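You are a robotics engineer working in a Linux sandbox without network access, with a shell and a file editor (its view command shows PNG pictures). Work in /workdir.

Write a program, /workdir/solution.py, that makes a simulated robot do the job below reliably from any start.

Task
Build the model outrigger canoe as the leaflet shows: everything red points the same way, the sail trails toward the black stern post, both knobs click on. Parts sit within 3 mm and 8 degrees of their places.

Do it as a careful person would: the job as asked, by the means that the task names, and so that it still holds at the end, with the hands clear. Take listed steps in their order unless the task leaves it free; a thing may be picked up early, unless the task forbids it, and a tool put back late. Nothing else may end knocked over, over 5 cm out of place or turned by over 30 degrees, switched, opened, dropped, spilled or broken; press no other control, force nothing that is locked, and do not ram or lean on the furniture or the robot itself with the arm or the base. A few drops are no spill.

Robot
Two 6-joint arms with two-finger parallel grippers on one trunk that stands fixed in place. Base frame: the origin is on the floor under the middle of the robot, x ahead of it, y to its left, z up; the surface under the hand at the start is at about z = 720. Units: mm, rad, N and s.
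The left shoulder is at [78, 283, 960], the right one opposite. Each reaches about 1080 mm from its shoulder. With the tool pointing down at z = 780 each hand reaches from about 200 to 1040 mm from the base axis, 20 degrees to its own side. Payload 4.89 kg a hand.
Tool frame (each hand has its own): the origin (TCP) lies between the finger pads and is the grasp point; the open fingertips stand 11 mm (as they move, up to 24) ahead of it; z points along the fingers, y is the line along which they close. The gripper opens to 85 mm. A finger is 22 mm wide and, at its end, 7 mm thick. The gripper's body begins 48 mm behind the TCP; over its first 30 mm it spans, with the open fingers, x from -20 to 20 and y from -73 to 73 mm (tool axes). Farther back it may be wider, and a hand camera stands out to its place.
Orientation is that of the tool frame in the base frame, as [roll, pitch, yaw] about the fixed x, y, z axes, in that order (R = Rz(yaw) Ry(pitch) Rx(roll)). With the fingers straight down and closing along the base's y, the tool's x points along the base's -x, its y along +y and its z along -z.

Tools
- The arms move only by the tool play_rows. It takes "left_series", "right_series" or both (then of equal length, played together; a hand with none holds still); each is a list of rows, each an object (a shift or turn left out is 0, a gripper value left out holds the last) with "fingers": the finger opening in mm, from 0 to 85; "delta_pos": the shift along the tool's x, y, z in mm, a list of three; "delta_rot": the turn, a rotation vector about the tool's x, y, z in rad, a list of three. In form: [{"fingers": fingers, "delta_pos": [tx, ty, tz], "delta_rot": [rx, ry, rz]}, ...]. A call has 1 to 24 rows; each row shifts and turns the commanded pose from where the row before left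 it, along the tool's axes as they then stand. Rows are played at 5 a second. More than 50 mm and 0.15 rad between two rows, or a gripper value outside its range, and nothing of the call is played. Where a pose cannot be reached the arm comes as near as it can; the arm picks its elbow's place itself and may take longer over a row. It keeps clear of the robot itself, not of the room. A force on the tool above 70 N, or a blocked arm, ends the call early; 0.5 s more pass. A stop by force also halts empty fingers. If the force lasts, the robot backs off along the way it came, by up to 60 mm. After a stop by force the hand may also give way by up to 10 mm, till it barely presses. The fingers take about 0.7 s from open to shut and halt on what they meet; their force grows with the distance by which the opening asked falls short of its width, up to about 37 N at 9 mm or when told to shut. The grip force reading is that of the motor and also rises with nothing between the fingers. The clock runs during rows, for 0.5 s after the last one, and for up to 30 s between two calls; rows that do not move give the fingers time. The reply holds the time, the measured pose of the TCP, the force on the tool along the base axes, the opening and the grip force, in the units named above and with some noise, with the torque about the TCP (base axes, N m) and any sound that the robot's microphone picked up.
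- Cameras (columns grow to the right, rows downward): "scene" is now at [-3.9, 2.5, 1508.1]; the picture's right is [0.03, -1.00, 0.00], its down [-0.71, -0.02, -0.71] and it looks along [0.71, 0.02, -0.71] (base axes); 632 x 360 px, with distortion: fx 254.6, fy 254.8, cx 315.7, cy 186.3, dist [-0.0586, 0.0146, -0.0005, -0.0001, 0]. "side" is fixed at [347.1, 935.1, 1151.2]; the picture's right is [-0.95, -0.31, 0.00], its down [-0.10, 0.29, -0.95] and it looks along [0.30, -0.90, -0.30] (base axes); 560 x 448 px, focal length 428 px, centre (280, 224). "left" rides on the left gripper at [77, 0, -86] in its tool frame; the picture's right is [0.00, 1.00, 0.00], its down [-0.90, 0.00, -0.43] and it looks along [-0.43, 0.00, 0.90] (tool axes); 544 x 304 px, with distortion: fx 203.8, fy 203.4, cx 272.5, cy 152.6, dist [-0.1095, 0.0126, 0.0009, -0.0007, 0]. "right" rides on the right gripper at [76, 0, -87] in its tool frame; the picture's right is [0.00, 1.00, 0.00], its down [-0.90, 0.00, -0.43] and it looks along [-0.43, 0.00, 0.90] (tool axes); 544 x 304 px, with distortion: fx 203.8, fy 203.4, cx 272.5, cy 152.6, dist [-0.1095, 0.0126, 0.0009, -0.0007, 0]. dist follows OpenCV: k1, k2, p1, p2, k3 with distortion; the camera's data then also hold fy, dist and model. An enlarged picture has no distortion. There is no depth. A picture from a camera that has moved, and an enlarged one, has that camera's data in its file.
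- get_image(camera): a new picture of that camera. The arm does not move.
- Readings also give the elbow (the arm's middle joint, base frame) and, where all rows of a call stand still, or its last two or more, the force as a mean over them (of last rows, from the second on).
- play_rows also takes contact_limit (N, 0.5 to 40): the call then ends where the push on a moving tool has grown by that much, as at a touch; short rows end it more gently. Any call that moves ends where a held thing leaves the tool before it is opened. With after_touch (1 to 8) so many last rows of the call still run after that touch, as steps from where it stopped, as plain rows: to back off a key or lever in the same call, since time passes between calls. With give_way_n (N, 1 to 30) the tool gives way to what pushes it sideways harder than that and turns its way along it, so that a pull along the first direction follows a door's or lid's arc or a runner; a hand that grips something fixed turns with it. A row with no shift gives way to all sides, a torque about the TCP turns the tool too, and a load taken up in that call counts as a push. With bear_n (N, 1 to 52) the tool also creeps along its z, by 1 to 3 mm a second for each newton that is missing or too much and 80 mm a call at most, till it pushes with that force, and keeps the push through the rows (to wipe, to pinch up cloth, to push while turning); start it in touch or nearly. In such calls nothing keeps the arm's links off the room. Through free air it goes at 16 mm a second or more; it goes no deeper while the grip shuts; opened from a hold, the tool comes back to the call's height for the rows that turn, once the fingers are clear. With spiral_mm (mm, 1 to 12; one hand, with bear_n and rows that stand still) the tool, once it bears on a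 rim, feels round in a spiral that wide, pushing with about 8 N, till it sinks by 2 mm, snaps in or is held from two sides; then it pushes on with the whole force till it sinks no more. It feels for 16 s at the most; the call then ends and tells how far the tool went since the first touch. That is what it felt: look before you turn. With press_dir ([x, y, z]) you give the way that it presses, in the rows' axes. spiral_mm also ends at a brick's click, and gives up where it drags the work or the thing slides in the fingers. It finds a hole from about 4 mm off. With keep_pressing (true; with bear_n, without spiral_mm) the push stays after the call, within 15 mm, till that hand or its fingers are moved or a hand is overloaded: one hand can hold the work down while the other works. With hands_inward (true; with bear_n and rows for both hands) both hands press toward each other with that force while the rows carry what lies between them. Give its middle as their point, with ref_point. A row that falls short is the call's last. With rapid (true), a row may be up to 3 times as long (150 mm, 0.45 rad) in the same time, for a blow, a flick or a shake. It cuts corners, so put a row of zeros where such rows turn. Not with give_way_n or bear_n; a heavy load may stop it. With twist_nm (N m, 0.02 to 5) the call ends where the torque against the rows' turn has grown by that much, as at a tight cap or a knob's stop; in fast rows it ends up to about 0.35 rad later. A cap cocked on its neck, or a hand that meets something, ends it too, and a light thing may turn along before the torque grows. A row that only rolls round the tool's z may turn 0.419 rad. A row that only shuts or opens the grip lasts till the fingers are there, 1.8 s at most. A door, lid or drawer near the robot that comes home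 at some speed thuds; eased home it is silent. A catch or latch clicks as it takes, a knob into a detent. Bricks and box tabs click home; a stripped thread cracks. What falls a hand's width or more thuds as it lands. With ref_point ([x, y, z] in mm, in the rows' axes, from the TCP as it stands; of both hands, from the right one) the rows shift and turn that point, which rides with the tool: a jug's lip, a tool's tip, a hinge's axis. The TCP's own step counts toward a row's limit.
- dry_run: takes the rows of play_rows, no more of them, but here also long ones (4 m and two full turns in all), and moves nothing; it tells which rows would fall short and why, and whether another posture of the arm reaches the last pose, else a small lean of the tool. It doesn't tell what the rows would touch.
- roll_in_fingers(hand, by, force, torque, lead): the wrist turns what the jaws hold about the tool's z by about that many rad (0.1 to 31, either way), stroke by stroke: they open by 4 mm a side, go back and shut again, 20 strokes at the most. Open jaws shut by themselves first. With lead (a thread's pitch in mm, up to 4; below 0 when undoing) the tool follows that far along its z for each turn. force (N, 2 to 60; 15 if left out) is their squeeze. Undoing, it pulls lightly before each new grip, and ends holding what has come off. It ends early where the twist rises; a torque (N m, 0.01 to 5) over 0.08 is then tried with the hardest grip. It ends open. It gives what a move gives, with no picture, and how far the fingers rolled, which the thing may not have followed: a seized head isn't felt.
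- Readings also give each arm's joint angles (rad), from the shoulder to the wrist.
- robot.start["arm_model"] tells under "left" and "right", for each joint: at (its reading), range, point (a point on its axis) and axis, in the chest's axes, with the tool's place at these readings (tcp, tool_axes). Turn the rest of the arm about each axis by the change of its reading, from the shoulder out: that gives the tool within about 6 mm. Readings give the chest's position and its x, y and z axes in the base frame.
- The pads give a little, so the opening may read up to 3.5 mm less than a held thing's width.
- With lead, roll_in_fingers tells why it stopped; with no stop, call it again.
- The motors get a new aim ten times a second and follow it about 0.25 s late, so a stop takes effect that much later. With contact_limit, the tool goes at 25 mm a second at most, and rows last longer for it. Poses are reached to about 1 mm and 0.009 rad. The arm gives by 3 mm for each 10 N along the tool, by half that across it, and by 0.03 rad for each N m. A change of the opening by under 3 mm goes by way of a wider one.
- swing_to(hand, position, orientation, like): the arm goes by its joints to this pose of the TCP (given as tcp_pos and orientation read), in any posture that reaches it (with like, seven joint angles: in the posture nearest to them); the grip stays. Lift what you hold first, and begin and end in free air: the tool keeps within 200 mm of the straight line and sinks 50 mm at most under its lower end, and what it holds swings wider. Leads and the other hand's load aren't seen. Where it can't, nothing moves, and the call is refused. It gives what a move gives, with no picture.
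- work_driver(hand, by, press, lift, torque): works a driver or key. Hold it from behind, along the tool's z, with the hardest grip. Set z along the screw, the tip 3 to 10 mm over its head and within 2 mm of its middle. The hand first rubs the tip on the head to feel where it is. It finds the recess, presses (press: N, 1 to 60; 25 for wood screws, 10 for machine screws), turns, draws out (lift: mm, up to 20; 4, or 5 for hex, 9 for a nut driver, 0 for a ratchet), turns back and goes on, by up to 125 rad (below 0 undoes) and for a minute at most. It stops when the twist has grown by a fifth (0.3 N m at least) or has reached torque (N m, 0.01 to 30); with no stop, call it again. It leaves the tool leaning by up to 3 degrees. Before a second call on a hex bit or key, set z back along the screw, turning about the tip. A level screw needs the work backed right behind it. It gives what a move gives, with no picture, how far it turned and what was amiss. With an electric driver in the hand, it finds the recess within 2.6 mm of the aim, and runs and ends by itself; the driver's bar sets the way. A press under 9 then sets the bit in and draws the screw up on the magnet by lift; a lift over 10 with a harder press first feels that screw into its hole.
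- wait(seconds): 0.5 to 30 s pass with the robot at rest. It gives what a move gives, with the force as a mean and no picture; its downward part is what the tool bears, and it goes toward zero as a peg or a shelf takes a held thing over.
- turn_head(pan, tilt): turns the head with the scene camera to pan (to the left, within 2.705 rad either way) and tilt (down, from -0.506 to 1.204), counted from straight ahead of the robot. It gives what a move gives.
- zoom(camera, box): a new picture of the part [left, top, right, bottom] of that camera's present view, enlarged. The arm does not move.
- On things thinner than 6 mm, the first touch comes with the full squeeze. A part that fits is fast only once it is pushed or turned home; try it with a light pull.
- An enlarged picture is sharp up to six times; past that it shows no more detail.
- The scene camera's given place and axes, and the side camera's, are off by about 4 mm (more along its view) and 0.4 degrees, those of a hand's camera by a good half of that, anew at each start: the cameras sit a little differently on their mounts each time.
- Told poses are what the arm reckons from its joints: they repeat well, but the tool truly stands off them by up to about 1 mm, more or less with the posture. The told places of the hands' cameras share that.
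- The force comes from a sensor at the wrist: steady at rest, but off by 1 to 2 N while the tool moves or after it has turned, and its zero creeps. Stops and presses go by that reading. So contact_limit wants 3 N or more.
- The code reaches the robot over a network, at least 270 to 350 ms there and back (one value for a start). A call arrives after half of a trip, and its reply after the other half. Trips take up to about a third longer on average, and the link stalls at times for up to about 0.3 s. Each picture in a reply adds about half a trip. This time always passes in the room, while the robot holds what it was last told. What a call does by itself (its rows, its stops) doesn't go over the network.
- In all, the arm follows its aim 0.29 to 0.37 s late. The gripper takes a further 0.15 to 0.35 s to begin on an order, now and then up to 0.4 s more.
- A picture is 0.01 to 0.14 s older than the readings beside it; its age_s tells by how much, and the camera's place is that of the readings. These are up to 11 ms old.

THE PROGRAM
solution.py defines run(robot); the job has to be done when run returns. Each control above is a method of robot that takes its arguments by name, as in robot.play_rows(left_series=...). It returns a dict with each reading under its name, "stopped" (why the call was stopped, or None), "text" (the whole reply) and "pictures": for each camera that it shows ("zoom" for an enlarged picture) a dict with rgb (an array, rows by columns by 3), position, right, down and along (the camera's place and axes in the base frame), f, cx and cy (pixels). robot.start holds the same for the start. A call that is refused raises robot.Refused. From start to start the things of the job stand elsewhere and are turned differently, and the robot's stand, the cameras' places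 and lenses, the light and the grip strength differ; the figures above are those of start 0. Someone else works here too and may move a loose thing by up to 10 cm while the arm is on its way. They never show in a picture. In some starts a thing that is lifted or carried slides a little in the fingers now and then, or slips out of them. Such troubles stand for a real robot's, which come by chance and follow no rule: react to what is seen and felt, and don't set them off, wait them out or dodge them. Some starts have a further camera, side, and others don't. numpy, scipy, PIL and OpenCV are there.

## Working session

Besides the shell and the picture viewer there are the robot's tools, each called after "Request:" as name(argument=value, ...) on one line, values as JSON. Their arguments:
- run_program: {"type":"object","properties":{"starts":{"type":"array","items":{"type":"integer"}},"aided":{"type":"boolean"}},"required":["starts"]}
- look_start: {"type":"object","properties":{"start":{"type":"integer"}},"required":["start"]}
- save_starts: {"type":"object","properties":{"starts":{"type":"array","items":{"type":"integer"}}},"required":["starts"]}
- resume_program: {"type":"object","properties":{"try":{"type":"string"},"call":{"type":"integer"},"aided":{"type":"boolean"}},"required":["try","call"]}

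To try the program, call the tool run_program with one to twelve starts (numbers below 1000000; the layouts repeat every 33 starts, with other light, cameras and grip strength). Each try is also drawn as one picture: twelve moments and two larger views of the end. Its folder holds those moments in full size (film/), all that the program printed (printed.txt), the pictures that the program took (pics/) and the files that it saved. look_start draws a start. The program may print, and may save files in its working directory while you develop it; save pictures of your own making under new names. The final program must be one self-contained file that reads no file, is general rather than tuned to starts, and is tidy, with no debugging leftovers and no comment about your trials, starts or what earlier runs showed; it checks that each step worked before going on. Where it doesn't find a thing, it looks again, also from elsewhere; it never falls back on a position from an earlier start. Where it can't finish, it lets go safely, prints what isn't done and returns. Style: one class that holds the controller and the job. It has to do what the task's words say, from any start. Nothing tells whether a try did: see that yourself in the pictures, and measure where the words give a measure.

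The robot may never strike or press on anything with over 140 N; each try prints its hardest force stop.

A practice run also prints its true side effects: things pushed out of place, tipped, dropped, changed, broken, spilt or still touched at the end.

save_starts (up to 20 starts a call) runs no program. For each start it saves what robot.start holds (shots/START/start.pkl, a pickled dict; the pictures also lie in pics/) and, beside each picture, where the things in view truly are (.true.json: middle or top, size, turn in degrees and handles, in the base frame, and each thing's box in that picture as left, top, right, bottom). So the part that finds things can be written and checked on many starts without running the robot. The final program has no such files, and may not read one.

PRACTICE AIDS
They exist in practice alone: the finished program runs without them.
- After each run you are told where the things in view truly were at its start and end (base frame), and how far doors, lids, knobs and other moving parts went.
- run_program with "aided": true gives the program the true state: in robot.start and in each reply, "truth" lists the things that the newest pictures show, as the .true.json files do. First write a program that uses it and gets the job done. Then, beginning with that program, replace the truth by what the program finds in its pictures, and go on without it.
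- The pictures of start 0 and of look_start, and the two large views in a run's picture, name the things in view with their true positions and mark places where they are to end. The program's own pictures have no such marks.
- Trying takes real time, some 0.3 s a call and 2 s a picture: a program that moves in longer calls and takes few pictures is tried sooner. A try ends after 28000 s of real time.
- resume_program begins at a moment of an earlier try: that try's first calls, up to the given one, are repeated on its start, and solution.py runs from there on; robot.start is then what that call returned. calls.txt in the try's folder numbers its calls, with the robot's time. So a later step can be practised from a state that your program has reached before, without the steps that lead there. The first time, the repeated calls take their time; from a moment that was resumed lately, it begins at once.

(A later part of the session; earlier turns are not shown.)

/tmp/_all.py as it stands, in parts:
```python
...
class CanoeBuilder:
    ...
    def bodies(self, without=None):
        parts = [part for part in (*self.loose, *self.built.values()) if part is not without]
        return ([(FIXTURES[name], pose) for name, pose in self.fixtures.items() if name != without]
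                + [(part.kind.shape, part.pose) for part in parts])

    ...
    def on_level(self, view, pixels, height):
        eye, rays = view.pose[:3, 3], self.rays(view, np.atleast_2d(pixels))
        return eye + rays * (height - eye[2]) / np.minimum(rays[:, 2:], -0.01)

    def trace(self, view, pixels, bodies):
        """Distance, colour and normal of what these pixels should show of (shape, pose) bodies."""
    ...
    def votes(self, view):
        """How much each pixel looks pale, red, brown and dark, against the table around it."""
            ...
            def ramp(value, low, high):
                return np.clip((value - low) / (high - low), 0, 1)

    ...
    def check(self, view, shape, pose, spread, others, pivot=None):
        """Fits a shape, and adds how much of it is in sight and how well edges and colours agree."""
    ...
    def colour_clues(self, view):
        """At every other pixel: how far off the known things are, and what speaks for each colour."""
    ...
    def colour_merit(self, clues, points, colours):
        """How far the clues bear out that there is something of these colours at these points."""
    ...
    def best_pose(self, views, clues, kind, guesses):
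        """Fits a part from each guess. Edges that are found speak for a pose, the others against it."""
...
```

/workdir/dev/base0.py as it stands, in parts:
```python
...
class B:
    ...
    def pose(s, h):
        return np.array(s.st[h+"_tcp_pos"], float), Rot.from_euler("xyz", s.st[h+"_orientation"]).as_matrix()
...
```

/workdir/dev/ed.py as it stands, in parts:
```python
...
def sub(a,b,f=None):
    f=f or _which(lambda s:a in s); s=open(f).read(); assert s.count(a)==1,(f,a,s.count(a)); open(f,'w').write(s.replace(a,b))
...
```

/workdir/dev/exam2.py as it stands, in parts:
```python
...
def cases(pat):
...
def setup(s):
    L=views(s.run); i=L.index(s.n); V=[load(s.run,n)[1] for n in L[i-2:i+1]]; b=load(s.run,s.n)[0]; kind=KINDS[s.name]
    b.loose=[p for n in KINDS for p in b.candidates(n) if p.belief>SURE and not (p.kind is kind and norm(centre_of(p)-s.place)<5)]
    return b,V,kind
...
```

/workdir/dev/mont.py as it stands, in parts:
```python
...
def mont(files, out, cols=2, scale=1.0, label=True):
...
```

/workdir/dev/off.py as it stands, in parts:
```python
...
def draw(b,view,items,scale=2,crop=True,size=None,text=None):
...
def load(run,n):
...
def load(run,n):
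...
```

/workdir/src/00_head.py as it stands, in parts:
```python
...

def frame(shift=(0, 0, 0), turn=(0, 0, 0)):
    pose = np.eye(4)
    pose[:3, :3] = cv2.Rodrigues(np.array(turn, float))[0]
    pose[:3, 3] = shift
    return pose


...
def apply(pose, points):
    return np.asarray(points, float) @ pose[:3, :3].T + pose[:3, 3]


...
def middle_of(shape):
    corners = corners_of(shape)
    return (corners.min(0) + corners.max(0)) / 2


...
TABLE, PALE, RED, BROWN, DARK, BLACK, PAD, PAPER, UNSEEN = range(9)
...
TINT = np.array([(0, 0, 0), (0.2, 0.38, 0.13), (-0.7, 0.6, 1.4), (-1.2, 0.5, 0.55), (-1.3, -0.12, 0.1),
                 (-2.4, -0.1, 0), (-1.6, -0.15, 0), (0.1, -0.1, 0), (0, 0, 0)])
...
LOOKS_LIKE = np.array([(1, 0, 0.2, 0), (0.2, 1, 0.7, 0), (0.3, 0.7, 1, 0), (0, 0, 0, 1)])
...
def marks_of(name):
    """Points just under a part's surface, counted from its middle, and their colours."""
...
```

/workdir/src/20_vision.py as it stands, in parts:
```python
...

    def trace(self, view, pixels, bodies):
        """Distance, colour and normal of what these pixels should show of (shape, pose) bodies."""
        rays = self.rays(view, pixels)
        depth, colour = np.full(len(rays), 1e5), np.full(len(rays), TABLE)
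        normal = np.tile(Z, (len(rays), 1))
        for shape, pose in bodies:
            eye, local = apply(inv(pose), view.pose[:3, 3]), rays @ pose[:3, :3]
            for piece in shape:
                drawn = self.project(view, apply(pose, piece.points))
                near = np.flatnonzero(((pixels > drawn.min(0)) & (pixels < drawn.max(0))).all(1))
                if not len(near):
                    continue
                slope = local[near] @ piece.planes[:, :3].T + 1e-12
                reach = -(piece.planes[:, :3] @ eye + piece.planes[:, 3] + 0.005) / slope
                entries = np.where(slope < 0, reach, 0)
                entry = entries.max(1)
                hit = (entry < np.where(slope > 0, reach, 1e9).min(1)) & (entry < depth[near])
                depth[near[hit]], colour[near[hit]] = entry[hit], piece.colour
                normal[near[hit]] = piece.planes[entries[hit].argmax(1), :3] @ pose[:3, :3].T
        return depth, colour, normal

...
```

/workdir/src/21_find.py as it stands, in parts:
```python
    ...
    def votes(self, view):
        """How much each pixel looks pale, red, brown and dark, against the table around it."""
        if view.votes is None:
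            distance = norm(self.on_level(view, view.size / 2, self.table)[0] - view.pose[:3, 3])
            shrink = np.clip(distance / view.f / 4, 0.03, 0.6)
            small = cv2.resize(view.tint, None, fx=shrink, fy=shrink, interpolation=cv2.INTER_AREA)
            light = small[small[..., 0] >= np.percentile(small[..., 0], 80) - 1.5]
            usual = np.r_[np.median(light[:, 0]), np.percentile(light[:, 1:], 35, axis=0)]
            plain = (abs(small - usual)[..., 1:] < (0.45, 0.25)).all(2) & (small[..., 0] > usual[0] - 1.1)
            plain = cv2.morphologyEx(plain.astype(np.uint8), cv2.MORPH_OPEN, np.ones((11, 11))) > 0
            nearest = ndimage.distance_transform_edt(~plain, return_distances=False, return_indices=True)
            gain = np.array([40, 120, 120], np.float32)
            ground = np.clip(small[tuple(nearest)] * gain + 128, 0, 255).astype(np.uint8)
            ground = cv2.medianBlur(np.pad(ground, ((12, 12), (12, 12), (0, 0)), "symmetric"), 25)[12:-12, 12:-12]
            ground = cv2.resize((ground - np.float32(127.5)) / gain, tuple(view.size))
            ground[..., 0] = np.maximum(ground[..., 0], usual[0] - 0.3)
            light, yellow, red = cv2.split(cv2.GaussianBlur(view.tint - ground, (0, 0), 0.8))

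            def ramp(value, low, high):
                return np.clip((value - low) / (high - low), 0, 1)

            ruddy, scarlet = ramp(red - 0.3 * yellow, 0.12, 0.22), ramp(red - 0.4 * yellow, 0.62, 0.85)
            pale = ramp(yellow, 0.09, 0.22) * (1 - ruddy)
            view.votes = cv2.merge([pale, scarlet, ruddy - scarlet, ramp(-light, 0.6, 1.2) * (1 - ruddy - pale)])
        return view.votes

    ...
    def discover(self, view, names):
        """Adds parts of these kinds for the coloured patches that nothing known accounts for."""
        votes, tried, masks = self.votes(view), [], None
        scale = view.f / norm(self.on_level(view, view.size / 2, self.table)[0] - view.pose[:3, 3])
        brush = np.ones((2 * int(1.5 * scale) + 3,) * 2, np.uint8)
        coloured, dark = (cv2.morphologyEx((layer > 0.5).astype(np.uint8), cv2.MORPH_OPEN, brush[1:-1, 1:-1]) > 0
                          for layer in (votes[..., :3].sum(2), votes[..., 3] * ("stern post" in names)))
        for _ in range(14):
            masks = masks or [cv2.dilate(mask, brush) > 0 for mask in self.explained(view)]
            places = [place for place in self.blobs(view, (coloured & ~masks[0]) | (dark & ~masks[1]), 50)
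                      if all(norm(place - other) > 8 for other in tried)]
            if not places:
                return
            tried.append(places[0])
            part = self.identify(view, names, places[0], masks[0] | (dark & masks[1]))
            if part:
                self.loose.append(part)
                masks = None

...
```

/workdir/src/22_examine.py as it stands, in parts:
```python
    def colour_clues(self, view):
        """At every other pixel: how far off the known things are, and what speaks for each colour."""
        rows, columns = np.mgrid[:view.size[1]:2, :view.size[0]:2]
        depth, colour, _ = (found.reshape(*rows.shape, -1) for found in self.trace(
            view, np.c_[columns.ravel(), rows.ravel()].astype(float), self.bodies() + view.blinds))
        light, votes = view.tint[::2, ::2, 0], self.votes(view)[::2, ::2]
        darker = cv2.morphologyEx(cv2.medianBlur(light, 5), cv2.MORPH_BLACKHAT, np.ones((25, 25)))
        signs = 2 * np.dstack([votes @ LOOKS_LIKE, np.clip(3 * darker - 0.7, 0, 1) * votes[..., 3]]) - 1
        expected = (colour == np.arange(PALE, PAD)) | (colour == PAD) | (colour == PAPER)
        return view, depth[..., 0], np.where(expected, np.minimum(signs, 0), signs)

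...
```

```bash
cd /workdir && cat dev/off.py dev/exam2.py dev/see.py dev/two.sh
```

```text
"offline helpers: load the fragments as class Builder"
import glob,pickle,sys,time,os
sys.path.insert(0,'/workdir/dev')
from mont import mont
_src=''.join(open(f).read() for f in sorted(glob.glob('/workdir/src/*.py')))
if 'class CanoeBuilder' not in _src: _src=open('/workdir/src/00_head.py').read()+'class CanoeBuilder:\n'+''.join(open(f).read() for f in sorted(glob.glob('/workdir/src/2*.py')))
open('/tmp/_all.py','w').write(_src); exec(compile(_src,'/tmp/_all.py','exec'))
np.set_printoptions(suppress=True,precision=2,linewidth=200)
def bare():
    b=CanoeBuilder.__new__(CanoeBuilder); b.random=np.random.default_rng(0); return b
def told(p): return axes_frame(p['position'],np.array(p['down']),np.array(p['along']))
NAMES={'outrigger float':'float','boom knob':'knob','canoe seat':'seat'}
def true_pose(t):
    n=NAMES.get(t['name'],t['name']); sh={'canoe hull':HULL,'parts block':BLOCK,'leaflet':LEAFLET,'plug rack':RACK}.get(n) or SHAPES.get(n)
    if sh is None: return n,None,[]
    R=frame(t['centre'],Z*np.radians(t['yaw'])); m=frame(-middle_of(sh))
    if t['tilt']>60: return n,sh,[R@frame(turn=a*np.pi/2)@m for a in (X,-X,Y)]
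    return n,sh,[R@frame(turn=Y*np.radians(t['tilt'])*(-1 if n=='sail' else 1))@m]
def draw(b,view,items,scale=2,crop=True,size=None,text=None):
    im=cv2.resize((view.level[:,:,::-1]**.8*255).astype(np.uint8),None,fx=scale,fy=scale,interpolation=cv2.INTER_CUBIC); A=[]
    for k,(sh,T) in enumerate(items):
        px=b.outline(view,sh,T,items[:k]+items[k+1:])[1]; px=np.rint((px+.5)*scale-.5).astype(int); A.append(px)
        im[px[:,1],px[:,0]]=(0,255,0) if k==0 else (255,128,0)
    if crop and len(A[0]):
        lo=np.maximum(A[0].min(0)-25,0); hi=A[0].max(0)+25; im=im[lo[1]:hi[1],lo[0]:hi[0]].copy()
    if size:
        k=min(size[0]/im.shape[1],size[1]/im.shape[0])
        if abs(k-1)>.15 and scale==2: return draw(b,view,items,min(2*k,6)*1.001,crop,size,text)
        im=im[:size[1],:size[0]].copy()
    if text: cv2.putText(im,text,(2,12),0,.42,(0,0,0),3); cv2.putText(im,text,(2,12),0,.42,(0,255,255),1)
    return im

def unpack(p):
    if p is None: return None
    return SimpleNamespace(**{k:(KINDS[v] if k=='kind' else v) for k,v in p.items()})
def restore(w):
    b=bare()
    for k in ('state','aim','mount','trim','table','fixtures'): setattr(b,k,w[k])
    b.loose=[unpack(p) for p in w['loose']]; b.built={k:unpack(p) for k,p in w['built'].items()}; b.held=unpack(w['held'])
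    b.lenses={c:{k:(np.zeros(v,np.uint8) if k=='rgb' else v) for k,v in l.items()} for c,l in w['lenses'].items()}
    for k,v in w.get('extra',{}).items(): setattr(b,k,v)
    return b
def load(run,n):
    "-> builder (as before that view was used), view, record"
    run=run if '/' in run else glob.glob(f'/workdir/runs/{run}')[0]
    d=pickle.load(open(f'{run}/v/{n:03d}.pkl','rb')); b=restore(d['world'])
    L=sorted(int(os.path.basename(f)[:-4]) for f in glob.glob(run+'/v/*.pkl'))
    pic=dict(d['pic'],rgb=cv2.imread(sorted(glob.glob(run+'/pics/*_zoom.png'),key=lambda f:int(os.path.basename(f).split('_')[0]))[-len(L):][L.index(n)])[:,:,::-1].copy())
    v=b.make_view(pic,d['pose'],[])
    for hand in SIDE:
        if hand==d['camera'] or (b.held and b.held.hand==hand): v.blinds.append((finger_shape(b.opening(hand)),b.tool(hand)))
    return b,v,d
def views(run):
    run=glob.glob(f'/workdir/runs/{run}')[0]
    return [int(os.path.basename(f)[:-4]) for f in sorted(glob.glob(run+'/v/*.pkl'))]
def show(b,v,scale=1.5,text=None):
    im=cv2.resize((v.level[:,:,::-1]**.8*255).astype(np.uint8),None,fx=scale,fy=scale,interpolation=cv2.INTER_CUBIC)
    for p in [*b.loose,*b.built.values()]:
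        px=b.outline(v,p.kind.shape,p.pose,[])[1]; px=np.rint((px+.5)*scale-.5).astype(int)
        if len(px):
            im[px[:,1],px[:,0]]=(0,255,0)
            if p in [q for q in b.loose if q is p]:
                for c,t in (((0,0,0),3),((0,255,255),1)): cv2.putText(im,'%s %.2f'%(p.kind.name[:5],p.belief),tuple(int(a) for a in px.min(0)-(5,3)),0,.36,c,t)
    for n,T in b.fixtures.items():
        px=b.outline(v,FIXTURES[n],T,[])[1]; px=np.rint((px+.5)*scale-.5).astype(int); im[px[:,1],px[:,0]]=(255,128,0)
    if text:
        for c,t in (((0,0,0),3),((255,255,255),1)): cv2.putText(im,text,(2,12),0,.42,c,t)
    return im
_load=load
def load(run,n):
    "old runs: rebuild the rigid camera mount"
    b,v,d=_load(run,n)
    if isinstance(b.trim,dict):
        for m in views(run)[7:9]:
            if m<n:
                c,w,e=_load(run,m); h=e['camera']; b.mount=dict(b.mount); b.mount[h]=inv(c.tool(h))@c.told_pose(e['pic'])@b.trim[h]
        if d['camera'] in SIDE: v.pose=b.tool(d['camera'])@b.mount[d['camera']]
        b.trim=b.trim['scene']
        for k,p in b.built.items(): p.pose=b.place_of(k)
    return b,v,d
def dd(a,b_,R=None):
    R=(a if R is None else R)[:3,:3]
    return '%s %s°'%(np.round(R.T@(b_[:3,3]-a[:3,3]),1).tolist(),np.round(np.degrees(R.T@turn_of(b_@inv(a))),1).tolist())
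def at_truth(kind,pose,d):
    c=apply(pose,middle_of(kind.shape))
    e=min([np.array(t['centre'])-c for t in d['truth'] if NAMES.get(t['name'],t['name'])==kind.name],key=norm)
    return frame(e)@pose
def rectify(b,v,P,xs,zs,y=0,k=6,gain=1,gamma=.5,shape=None,step=10):
    "picture laid on the plane y of pose P; x right, z up"
    gx,gz=np.meshgrid(np.arange(xs[0]*k,xs[1]*k)/k,np.arange(zs[1]*k,zs[0]*k,-1)/k)
    px=b.project(v,apply(P,np.stack([gx,0*gx+y,gz],2))).astype(np.float32)
    im=(np.clip(cv2.remap(v.level,px,None,cv2.INTER_CUBIC)*gain,0,1)[:,:,::-1]**gamma*255).astype(np.uint8).copy()
    for x in range(int(np.ceil(xs[0]/step))*step,xs[1],step):
        im[::4,(x-xs[0])*k]=(0,255,255); cv2.putText(im,str(x),((x-xs[0])*k+1,10),0,.33,(0,255,255),1)
    for z in range(int(np.floor(zs[0]/step))*step+step,zs[1],step):
        im[(zs[1]-z)*k,::4]=(0,255,255); cv2.putText(im,str(z),(0,(zs[1]-z)*k-1),0,.33,(0,255,255),1)
    if shape:
        q=b.outline(v,shape,P,[])[1]; eye=apply(inv(P),v.pose[:3,3]); r=b.rays(v,q)@P[:3,:3]; p=eye+r*((y-eye[1])/r[:,1:2])
        for a in p: cv2.circle(im,(int((a[0]-xs[0])*k),int((zs[1]-a[2])*k)),0,(0,0,255))
    return im
"exam2.py half 'run glob' [kind]: re-runs the logged examinations"
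exec(open('/workdir/dev/off.py').read())
import re
def cases(pat):
    C=[]
    for r in sorted(glob.glob('/workdir/runs/'+pat)):
        for l in open(r+'/log.txt'):
            m=re.match(r'\[(\d+) .*EXAMINED (.*) (wide|close) \[(.*?)\] merits .* at \[(.*?)\] up .* err (?:None|\[(.*?)\] yaw \S+ tilt (\d+))',l)
            if m:
                f=lambda s:np.array(s.split(),float)
                C.append(SimpleNamespace(run=os.path.basename(r),n=int(m[1]),name=m[2],wide=m[3]=='wide',place=f(m[4]),centre=f(m[5])-f(m[6]) if m[6] else np.zeros(3),tilt=int(m[7] or -1)))
    return C
def setup(s):
    L=views(s.run); i=L.index(s.n); V=[load(s.run,n)[1] for n in L[i-2:i+1]]; b=load(s.run,s.n)[0]; kind=KINDS[s.name]
    b.loose=[p for n in KINDS for p in b.candidates(n) if p.belief>SURE and not (p.kind is kind and norm(centre_of(p)-s.place)<5)]
    return b,V,kind
if __name__=='__main__':
  for s in [s for s in cases(sys.argv[2]) if len(sys.argv)<4 or s.name in sys.argv[3:]][int(sys.argv[1])::2]:
    b,V,kind=setup(s); sh=kind.shape; t0=time.time(); b.trace_recognise=lambda k,r:0
    m,P=b.recognise(V,kind,s.place,140 if s.wide else 20+norm(corners_of(sh)-middle_of(sh),axis=1).max(),[]); marks,colours=marks_of(s.name)
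    c=b.colour_merit([b.colour_clues(v) for v in V],apply(P,marks+middle_of(sh)),colours).mean()
    print(s.run[-2:],s.n,s.name[:5],'W' if s.wide else 'c','d%.0f e%.1f t%d/%d m%.2f c%.2f %.0fs'%(norm((s.centre-s.place)[:2]),norm(apply(P,middle_of(sh))-s.centre),np.degrees(np.arccos(np.clip(P[2,2],-1,1))),s.tilt,m,c,time.time()-t0),flush=True)
"python3 dev/see.py RUN scale cols n n n ... : views with the world as known after them"
exec(open('/workdir/dev/off.py').read())
run=sys.argv[1]; L=views(run); ims=[]
for n in map(int,sys.argv[4:]):
    b,v,d=load(run,n); b2=load(run,L[min(L.index(n)+1,len(L)-1)])[0]
    ims.append(show(b2,v,float(sys.argv[2]),f"{n} {d['stack'][-1]}"))
if ims: mont(ims,'/tmp/m.png',int(sys.argv[3]))
else: print([(n,load(run,n)[2]['stack'][-1]) for n in L])
#!/bin/bash
# two.sh script args... : runs both halves
s=$1; shift; export OMP_NUM_THREADS=1
(python3 $s 0 "$@" > /tmp/o0 2>&1 & python3 $s 1 "$@" > /tmp/o1 2>&1; wait); sort /tmp/o0 /tmp/o1 | paste -sd'|' | sed 's/|/ | /g'
```

```bash
cd /workdir && cat > /tmp/a.py <<'E'
exec(open('/workdir/dev/exam2.py').read().split("if __name__")[0])
ims=[]
for run,n in (('019_start99',244),('019_start102',261),('019_start104',247)):
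    s=[c for c in cases(run) if c.n==n][0]
    b,V,kind=setup(s); b.trace_recognise=lambda k,r:0
    part=[p for p in load(run,n)[0].loose if p.kind is kind][0]
    clues=[b.colour_clues(v) for v in V]
    m,P=b.best_pose(V,clues,kind,[part.pose])
    marks,colours=marks_of(s.name)
    print(run,m,b.colour_merit(clues,apply(P,marks+middle_of(kind.shape)),colours).mean())
    for v in V:
        f=b.check(v,kind.shape,P,(1,1,.1,1e-3,1e-3,1e-3),b.bodies())
        print('  support %.2f belief %.2f count %d'%(f.support,f.belief,f.count))
        ims.append((v.level[:,:,::-1]**.6*255).astype(np.uint8))
mont(ims,'/tmp/m.png',3)
E
OMP_NUM_THREADS=1 python3 /tmp/a.py
```

```text
019_start99 0.08628463528608143 -0.04383461135180875
  support 0.32 belief 0.19 count 233
  support 0.52 belief 0.52 count 361
  support 0.59 belief 0.59 count 239
019_start102 0.06608419346210914 -0.3534906130646252
  support 0.45 belief 0.34 count 256
  support 0.58 belief 0.58 count 330
  support 0.60 belief 0.60 count 387
019_start104 0.08433340297267497 -0.12378421766334215
  support 0.44 belief 0.44 count 343
  support 0.49 belief 0.49 count 310
  support 0.49 belief 0.49 count 333
```

View /tmp/m.png

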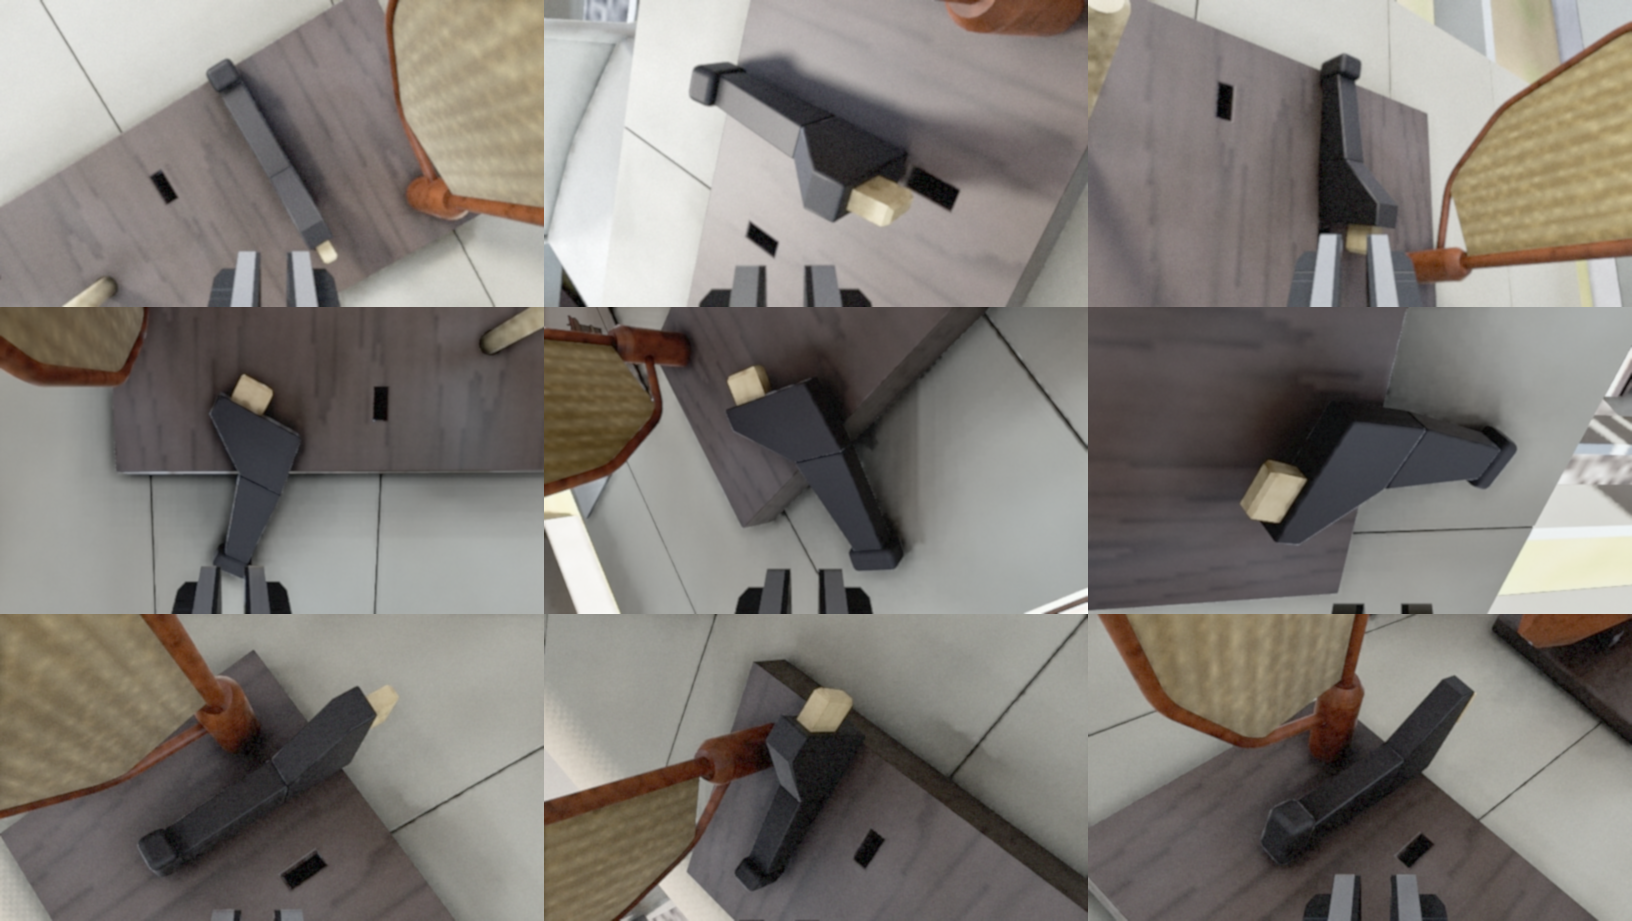

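```bash
cd /workdir && cat > /tmp/a.py <<'E'
exec(open('/workdir/dev/exam2.py').read().split("if __name__")[0])
ims=[]
for run,n in (('019_start99',244),('019_start102',261),('019_start104',247)):
    s=[c for c in cases(run) if c.n==n][0]
    b,V,kind=setup(s); b.trace_recognise=lambda k,r:0
    part=[p for p in load(run,n)[0].loose if p.kind is kind][0]
    clues=[b.colour_clues(v) for v in V]
    m,P=b.best_pose(V,clues,kind,[part.pose])
    for v in V:
        v.level=v.level**.75
        ims.append(draw(b,v,[(kind.shape,P)],size=(420,330)))
mont(ims,'/tmp/m.png',3)
E
OMP_NUM_THREADS=1 python3 /tmp/a.py
```

```text
(no output)
```

View /tmp/m.png

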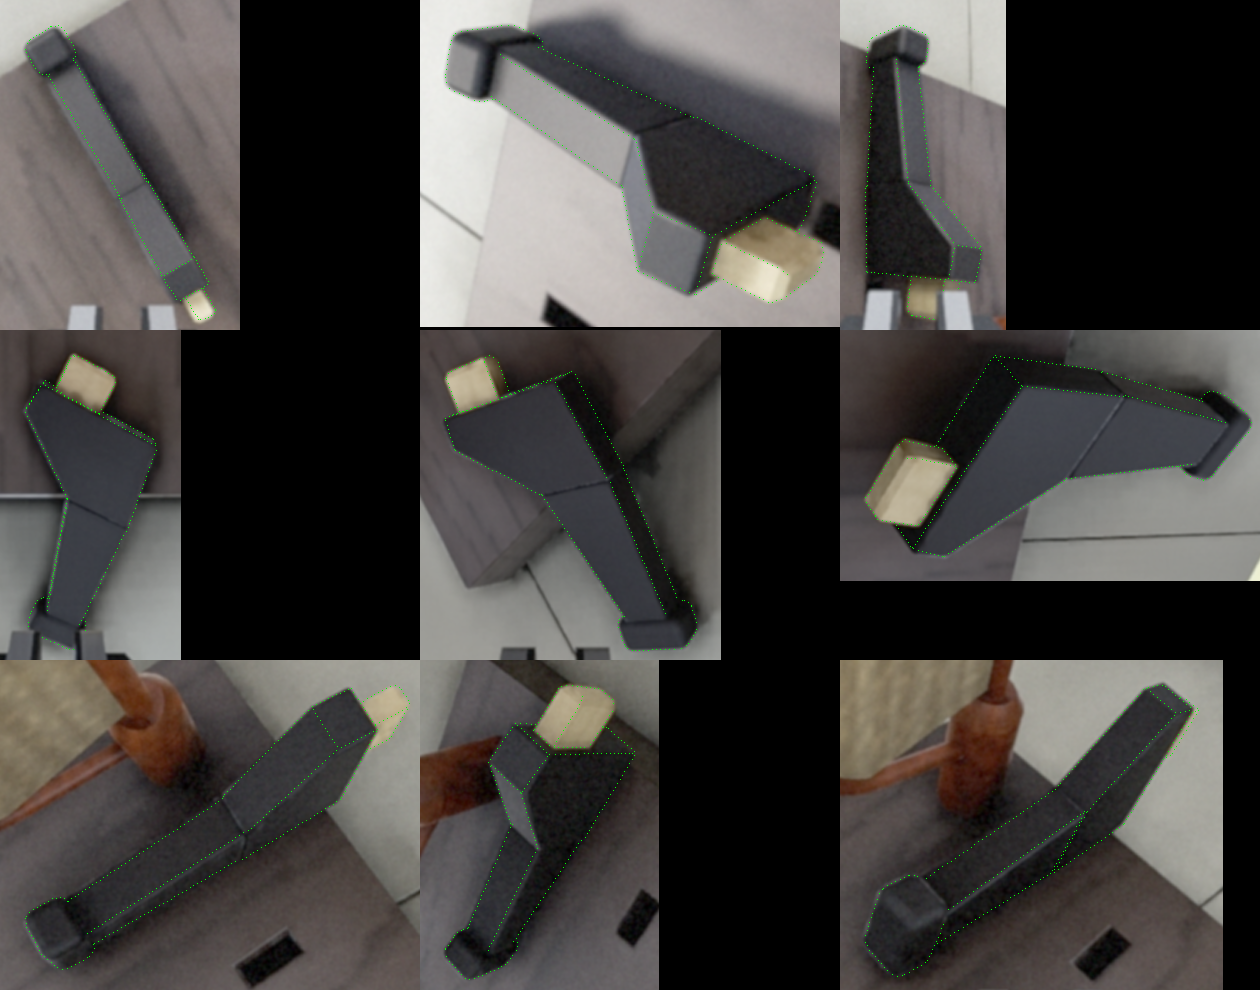

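```bash
cd /workdir && cat > /tmp/a.py <<'E'
exec(open('/workdir/dev/exam2.py').read().split("if __name__")[0])
ims=[]
for run,n in (('019_start99',244),('019_start102',261),('019_start104',247)):
    s=[c for c in cases(run) if c.n==n][0]
    b,V,kind=setup(s); b.trace_recognise=lambda k,r:0
    part=[p for p in load(run,n)[0].loose if p.kind is kind][0]
    clues=[b.colour_clues(v) for v in V]
    m,P=b.best_pose(V,clues,kind,[part.pose])
    for v in V:
        rows, columns = np.mgrid[:v.size[1]:2, :v.size[0]:2]
        col=b.trace(v,np.c_[columns.ravel(), rows.ravel()].astype(float), b.bodies()+v.blinds+[(kind.shape,P)])[1].reshape(rows.shape)
        t=v.tint[::2,::2]
        print(run[-3:],*['%s %s±%s'%(nm,np.median(t[col==c],0),np.std(t[col==c],0)) for nm,c in (('post',BLACK),('block',DARK),('table',TABLE))])
        k=int(v.f/norm(v.pose[:3,3]-s.place)*45/2)|1
        out=[]
        for q,kk in ((t[...,0],25),(t[...,0],k),(t[...,0]+5*np.clip(t[...,2],-1,np.median(t[...,2])+.1),k)):
            d=cv2.morphologyEx(cv2.medianBlur(q.astype(np.float32),5),cv2.MORPH_BLACKHAT,np.ones((kk,kk)))
            out.append(np.clip(3*d-.7,0,1)*b.votes(v)[::2,::2,3])
        out.append(b.votes(v)[::2,::2,3])
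        ims.append(np.hstack([(v.level[::2,::2,::-1]**.6*255).astype(np.uint8)]+[cv2.cvtColor((o*255).astype(np.uint8),cv2.COLOR_GRAY2BGR) for o in out]))
mont(ims,'/tmp/m.png',1)
E
OMP_NUM_THREADS=1 python3 /tmp/a.py
```

```text
t99 post [-1.26 -0.05  0.01]±[0.44 0.05 0.03] block [-0.87  0.1   0.14]±[0.35 0.08 0.07] table [ 0.47  0.1  -0.  ]±[0.43 0.08 0.07]
t99 post [-2.1  -0.03  0.02]±[0.88 0.08 0.04] block [-0.46  0.1   0.12]±[0.66 0.07 0.05] table [ 0.86  0.07 -0.02]±[0.66 0.07 0.04]
t99 post [-2.52 -0.01  0.01]±[0.6  0.06 0.04] block [-0.94  0.08  0.13]±[0.31 0.04 0.03] table [0.43 0.11 0.  ]±[0.32 0.16 0.07]
102 post [-2.01 -0.14 -0.03]±[0.24 0.06 0.03] block [-1.63  0.1   0.14]±[0.24 0.06 0.05] table [-0.43  0.03 -0.03]±[0.41 0.03 0.02]
102 post [-2.07 -0.11 -0.  ]±[0.3  0.06 0.03] block [-1.78  0.09  0.13]±[0.32 0.05 0.05] table [-0.43  0.06 -0.01]±[0.66 0.06 0.04]
102 post [-1.9  -0.14 -0.03]±[0.41 0.08 0.03] block [-1.7   0.05  0.11]±[0.3  0.06 0.04] table [-0.42  0.05 -0.01]±[0.66 0.15 0.03]
104 post [-2.22 -0.03  0.02]±[0.2  0.05 0.03] block [-1.56  0.06  0.11]±[0.38 0.05 0.05] table [-0.39  0.13  0.01]±[0.28 0.03 0.03]
104 post [-2.56 -0.03  0.  ]±[0.36 0.08 0.04] block [-1.47  0.03  0.08]±[0.45 0.07 0.04] table [-0.55  0.11  0.01]±[0.42 0.04 0.03]
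104 post [-2.36 -0.02  0.02]±[0.26 0.05 0.04] block [-1.63  0.1   0.13]±[0.43 0.05 0.05] table [-0.34  0.12  0.01]±[0.33 0.03 0.03]
```

View /tmp/m.png

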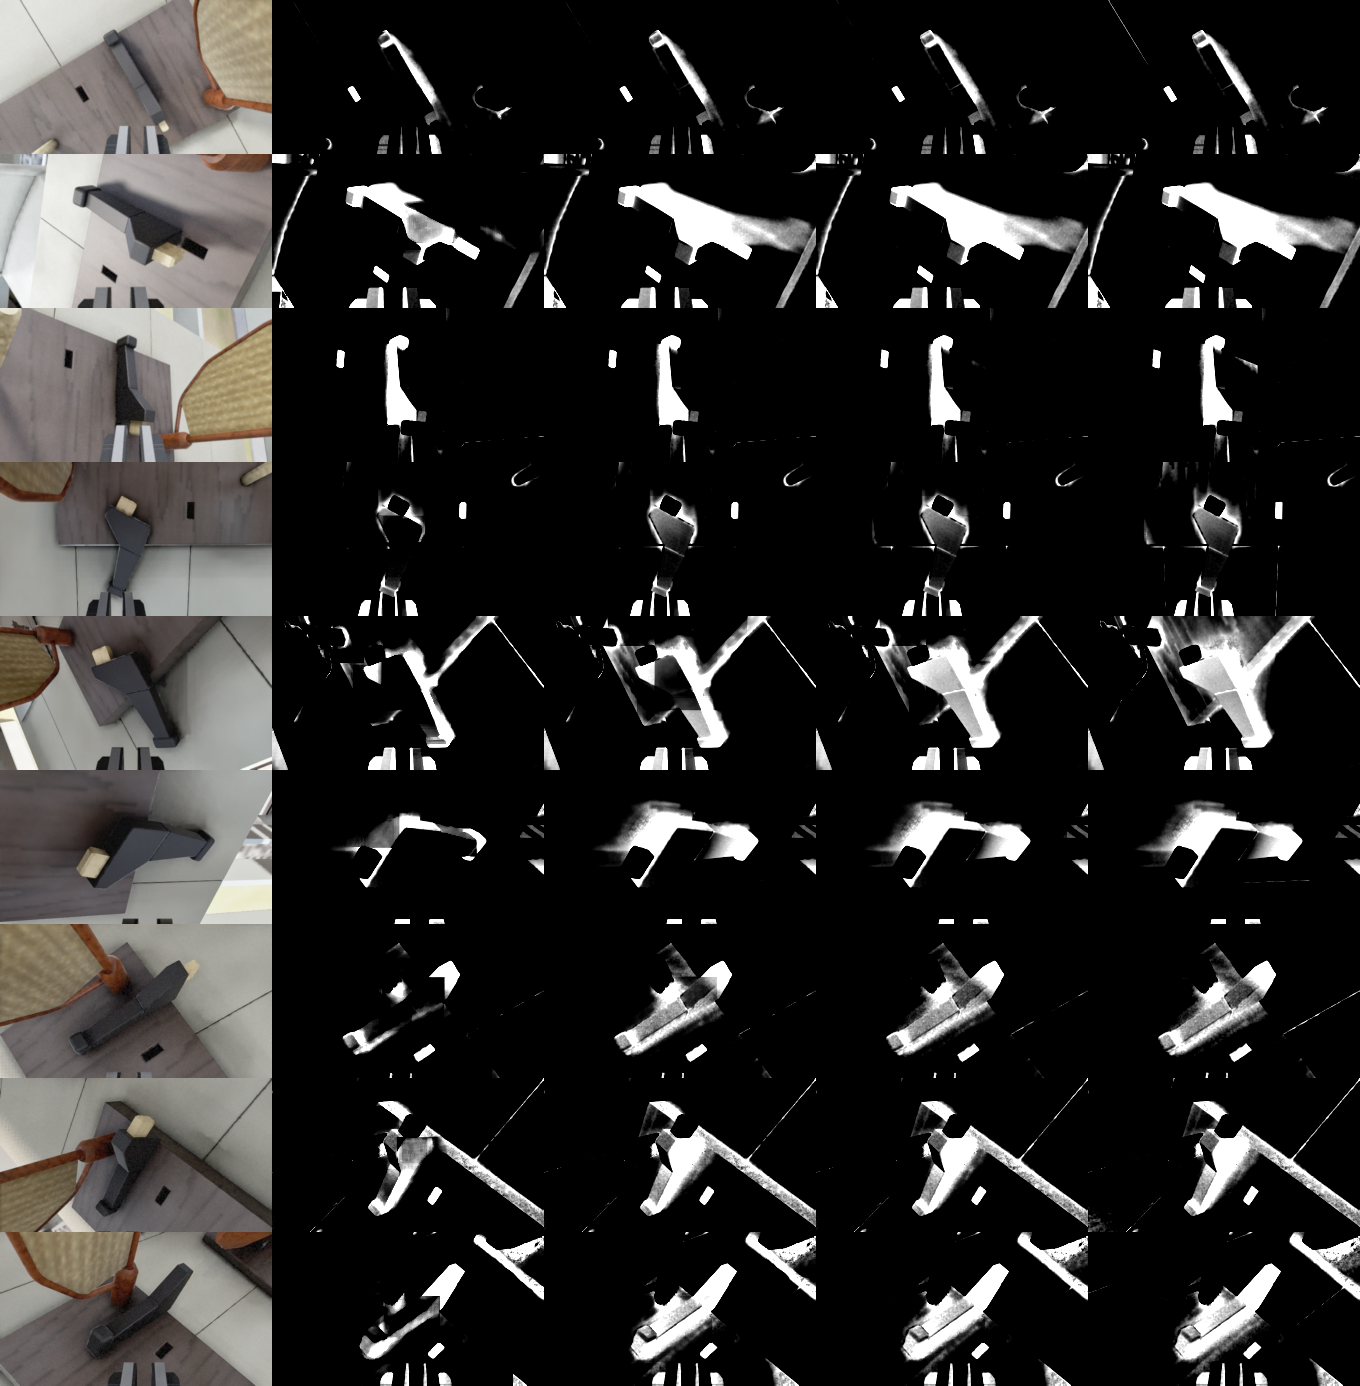

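```bash
cd /workdir && cp -r src /tmp/src_019 && cat dev/ed.py && cat > /tmp/e.py <<'E'
exec(open('/workdir/dev/ed.py').read())
sub('''            light = small[small[..., 0] >= np.percentile(small[..., 0], 80) - 1.5]
''','''            pixels = (np.argwhere(np.ones(small.shape[:2]))[:, ::-1] + 0.5) / shrink
            slab = self.trace(view, pixels, self.bodies())[1] == DARK
            light = small.reshape(-1, 3) - np.outer(slab, TINT[DARK] * X)
            light = light[light[:, 0] >= np.percentile(light[:, 0], 80) - 1.5]
''')
sub('''            def ramp(value, low, high):
                return np.clip((value - low) / (high - low), 0, 1)

''','')
sub('''            light, yellow, red = cv2.split(cv2.GaussianBlur(view.tint - ground, (0, 0), 0.8))

''','''            light, yellow, red = cv2.split(cv2.GaussianBlur(view.tint - ground, (0, 0), 0.8))
''')
sub('''def frame(shift=''','''def ramp(value, low, high):
    return np.clip((value - low) / (high - low), 0, 1)


def frame(shift=''')
sub('''        light, votes = view.tint[::2, ::2, 0], self.votes(view)[::2, ::2]
        darker = cv2.morphologyEx(cv2.medianBlur(light, 5), cv2.MORPH_BLACKHAT, np.ones((25, 25)))
        signs = 2 * np.dstack([votes @ LOOKS_LIKE, np.clip(3 * darker - 0.7, 0, 1) * votes[..., 3]]) - 1
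''','''        votes, (light, yellow, red) = self.votes(view)[::2, ::2], cv2.split(view.tint[::2, ::2])
        warmth = np.minimum(yellow + red, np.median(yellow + red) + 0.15)
        brush = np.ones((int(20 * self.detail_of(view)) | 1,) * 2)
        blacker = cv2.morphologyEx(cv2.medianBlur(light + 3 * warmth, 5), cv2.MORPH_BLACKHAT, brush)
        signs = 2 * np.dstack([votes @ LOOKS_LIKE, ramp(blacker, 0.4, 0.8) * votes[..., 3]]) - 1
''')
sub('''            distance = norm(self.on_level(view, view.size / 2, self.table)[0] - view.pose[:3, 3])
            shrink = np.clip(distance / view.f / 4, 0.03, 0.6)
''','''            shrink = np.clip(0.25 / self.detail_of(view), 0.03, 0.6)
''')
sub('''        scale = view.f / norm(self.on_level(view, view.size / 2, self.table)[0] - view.pose[:3, 3])
        brush = np.ones((2 * int(1.5 * scale) + 3,) * 2, np.uint8)
''','''        brush = np.ones((2 * int(1.5 * self.detail_of(view)) + 3,) * 2, np.uint8)
''')
sub('''    def trace(self, view, pixels, bodies):''','''    def detail_of(self, view):
        """How many pixels a mm of the table takes up in the middle of a view."""
        return view.f / norm(self.on_level(view, view.size / 2, self.table)[0] - view.pose[:3, 3])

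    def trace(self, view, pixels, bodies):''')
E
python3 /tmp/e.py; cat > /tmp/a.py <<'E'
exec(open('/workdir/dev/exam2.py').read().split("if __name__")[0])
ims=[]
for run,n in (('019_start99',244),('019_start102',261),('019_start104',247),('019_start104',241),('019_start102',367)):
    s=[c for c in cases(run) if c.n==n][0]
    b,V,kind=setup(s); b.trace_recognise=lambda k,r:0
    clues=[b.colour_clues(v) for v in V]
    row=[]
    for v,c in zip(V,clues):
        row+=[(v.level[::2,::2,::-1]**.6*255).astype(np.uint8),cv2.cvtColor(((c[2][...,4]+1)*127).astype(np.uint8),cv2.COLOR_GRAY2BGR)]
    ims.append(np.hstack(row))
    if s.wide: continue
    part=[p for p in load(run,n)[0].loose if p.kind is kind][0]
    m,P=b.best_pose(V,clues,kind,[part.pose])
    marks,colours=marks_of(s.name)
    print(run,m,b.colour_merit(clues,apply(P,marks+middle_of(kind.shape)),colours).mean())
    for v in V:
        f=b.check(v,kind.shape,P,(1,1,.1,1e-3,1e-3,1e-3),b.bodies())
        print('  support %.2f belief %.2f count %d'%(f.support,f.belief,f.count))
mont(ims,'/tmp/m.png',1)
E
OMP_NUM_THREADS=1 python3 /tmp/a.py
```

```text
import re,glob
def _which(test):
    fs=[f for f in sorted(glob.glob('/workdir/src/*.py')) if test(open(f).read())]; assert len(fs)==1,fs; return fs[0]
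def sub(a,b,f=None):
    f=f or _which(lambda s:a in s); s=open(f).read(); assert s.count(a)==1,(f,a,s.count(a)); open(f,'w').write(s.replace(a,b))
def method(name,new,f=None):
    pat=r'^    def %s\(.*?(?=^    (?:def |@|# ---)|^\ndef |\Z)'%name
    f=f or _which(lambda s:re.search(pat,s,re.S|re.M)); s=open(f).read(); m=re.search(pat,s,re.S|re.M)
    new=new.strip('\n')
    open(f,'w').write(s[:m.start()]+(new+('\n\n' if m.end()<len(s) else '\n') if new else '')+s[m.end():])
019_start99 0.3868936749304821 0.8338759295952816
  support 0.32 belief 0.32 count 233
  support 0.52 belief 0.52 count 361
  support 0.59 belief 0.59 count 239
019_start102 0.4700392321379077 0.8950529797002673
  support 0.45 belief 0.45 count 256
  support 0.58 belief 0.58 count 330
  support 0.60 belief 0.60 count 387
019_start104 0.3795518396380811 0.8602772378880116
  support 0.44 belief 0.44 count 343
  support 0.49 belief 0.49 count 310
  support 0.49 belief 0.49 count 333
```

View /tmp/m.png

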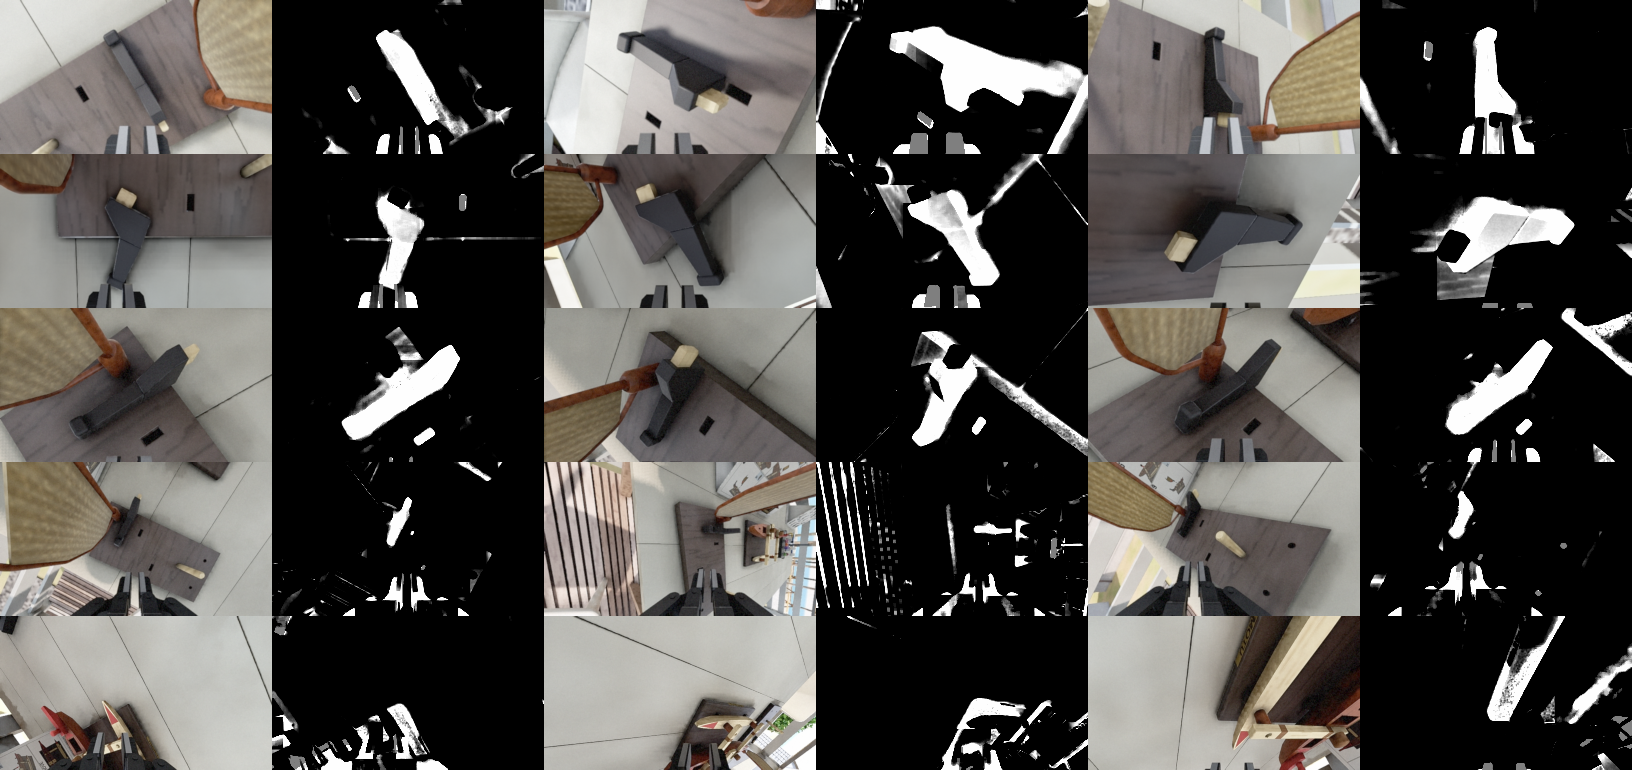

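```bash
cd /workdir && sed -i 's/if len(sys.argv)<4 or s.name in sys.argv\[3:\]\]\[int/if len(sys.argv)<4 or s.name in sys.argv[3:]][::int(os.environ.get("K",1))][int/' dev/exam2.py && time K=2 bash dev/two.sh dev/exam2.py '019_*' 'stern post'
```

```text
02 255 stern W d73 e1.1 t108/107 m0.41 c0.55 10s | 02 267 stern W d239 e319.4 t62/107 m-0.08 c0.10 9s | 02 348 stern c d404 e416.2 t76/107 m0.05 c0.74 12s | 02 361 stern W d518 e420.9 t114/107 m0.03 c-0.11 10s | 02 373 stern c d490 e457.6 t114/107 m0.14 c0.46 13s | 02 386 stern W d73 e1.1 t108/107 m0.36 c0.53 10s | 02 398 stern W d269 e133.6 t84/107 m0.24 c-0.09 8s | 02 437 stern W d73 e1.2 t108/107 m0.40 c0.51 9s | 02 503 stern c d491 e478.4 t98/107 m0.00 c0.47 17s | 02 529 stern c d407 e410.4 t73/107 m0.04 c0.36 10s | 02 542 stern c d432 e457.0 t84/107 m0.15 c0.56 14s | 02 556 stern c d390 e416.5 t117/107 m0.08 c0.36 10s | 02 569 stern W d165 e1.7 t107/107 m0.29 c0.42 7s | 02 581 stern W d74 e1.0 t108/107 m0.38 c0.63 11s | 02 593 stern W d269 e144.0 t83/107 m0.08 c0.21 8s | 02 632 stern W d73 e1.1 t108/107 m0.43 c0.75 9s | 04 247 stern c d1 e0.2 t80/80 m0.38 c0.86 16s | 04 325 stern W d187 e291.2 t95/80 m0.15 c0.56 8s | 04 337 stern W d207 e260.7 t92/80 m0.12 c0.19 11s | 04 351 stern W d453 e401.3 t122/80 m0.08 c0.31 10s | 04 364 stern W d165 e1.2 t79/80 m0.34 c0.48 9s | 04 376 stern W d36 e0.9 t80/80 m0.31 c0.84 8s | 04 388 stern W d152 e0.6 t79/80 m0.29 c0.36 9s | 04 401 stern W d355 e340.6 t76/80 m0.03 c0.25 10s | 04 438 stern c d0 e0.5 t79/80 m0.30 c0.79 15s | 04 450 stern c d1 e0.4 t81/80 m0.33 c0.83 16s | 04 525 stern c d226 e339.0 t45/80 m0.04 c0.18 10s | 04 540 stern W d444 e273.4 t77/80 m0.08 c0.11 12s | 04 553 stern W d165 e20.1 t71/80 m0.09 c0.18 7s | 04 565 stern W d36 e0.8 t80/80 m0.39 c0.90 8s | 04 577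 stern W d152 e241.8 t102/80 m0.00 c0.12 9s | 04 590 stern W d354 e330.7 t108/80 m0.00 c0.12 9s | 04 627 stern c d0 e0.6 t79/80 m0.37 c0.85 11s | 06 342 stern W d156 e1.4 t90/89 m0.41 c0.44 9s | 06 368 stern c d2 e1.3 t88/89 m0.64 c0.97 12s | 06 405 stern c d1 e0.8 t89/89 m0.67 c0.99 12s | 06 457 stern c d2 e1.5 t89/89 m0.68 c0.97 16s | 06 493 stern c d1 e0.9 t89/89 m0.63 c0.99 13s | 06 551 stern c d2 e1.0 t88/89 m0.62 c0.96 15s | 06 587 stern c d1 e1.3 t89/89 m0.70 c0.96 12s | 06 623 stern c d1 e1.5 t89/89 m0.69 c0.97 13s | 06 674 stern c d1 e0.9 t89/89 m0.64 c0.99 10s | 06 710 stern c d1 e1.1 t89/89 m0.60 c0.99 13s | 99 260 stern c d0 e1.2 t80/80 m0.35 c0.85 12s | 99 272 stern c d1 e1.3 t80/80 m0.41 c0.91 9s | 99 284 stern c d1 e1.2 t80/80 m0.41 c0.90 10s | 99 371 stern c d329 e365.3 t83/80 m-0.00 c0.34 10s | 99 383 stern c d297 e323.5 t31/80 m0.14 c0.57 19s | 99 396 stern W d477 e425.9 t88/80 m0.15 c0.31 10s | 99 410 stern W d131 e1.4 t80/80 m0.53 c0.75 7s | 99 422 stern W d33 e1.3 t80/80 m0.42 c0.90 9s | 99 434 stern W d236 e90.7 t80/80 m0.15 c0.21 8s | 99 461 stern c d1 e1.5 t80/80 m0.40 c0.91 12s | 99 483 stern c d15 e1.0 t80/80 m0.41 c0.83 12s | 99 495 stern c d159 e123.6 t42/80 m0.05 c-0.15 10s | 99 575 stern W d237 e390.9 t72/80 m0.22 c0.52 9s | 99 588 stern W d459 e345.7 t66/80 m0.01 c0.11 7s | 99 601 stern W d131 e0.4 t80/80 m0.42 c0.65 9s | 99 613 stern W d33 e1.2 t80/80 m0.47 c0.84 9s | 99 625 stern W d235 e246.3 t103/80 m0.02 c0.07 10s
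real	5m32.644s
user	10m35.785s
sys	0m3.834s
```

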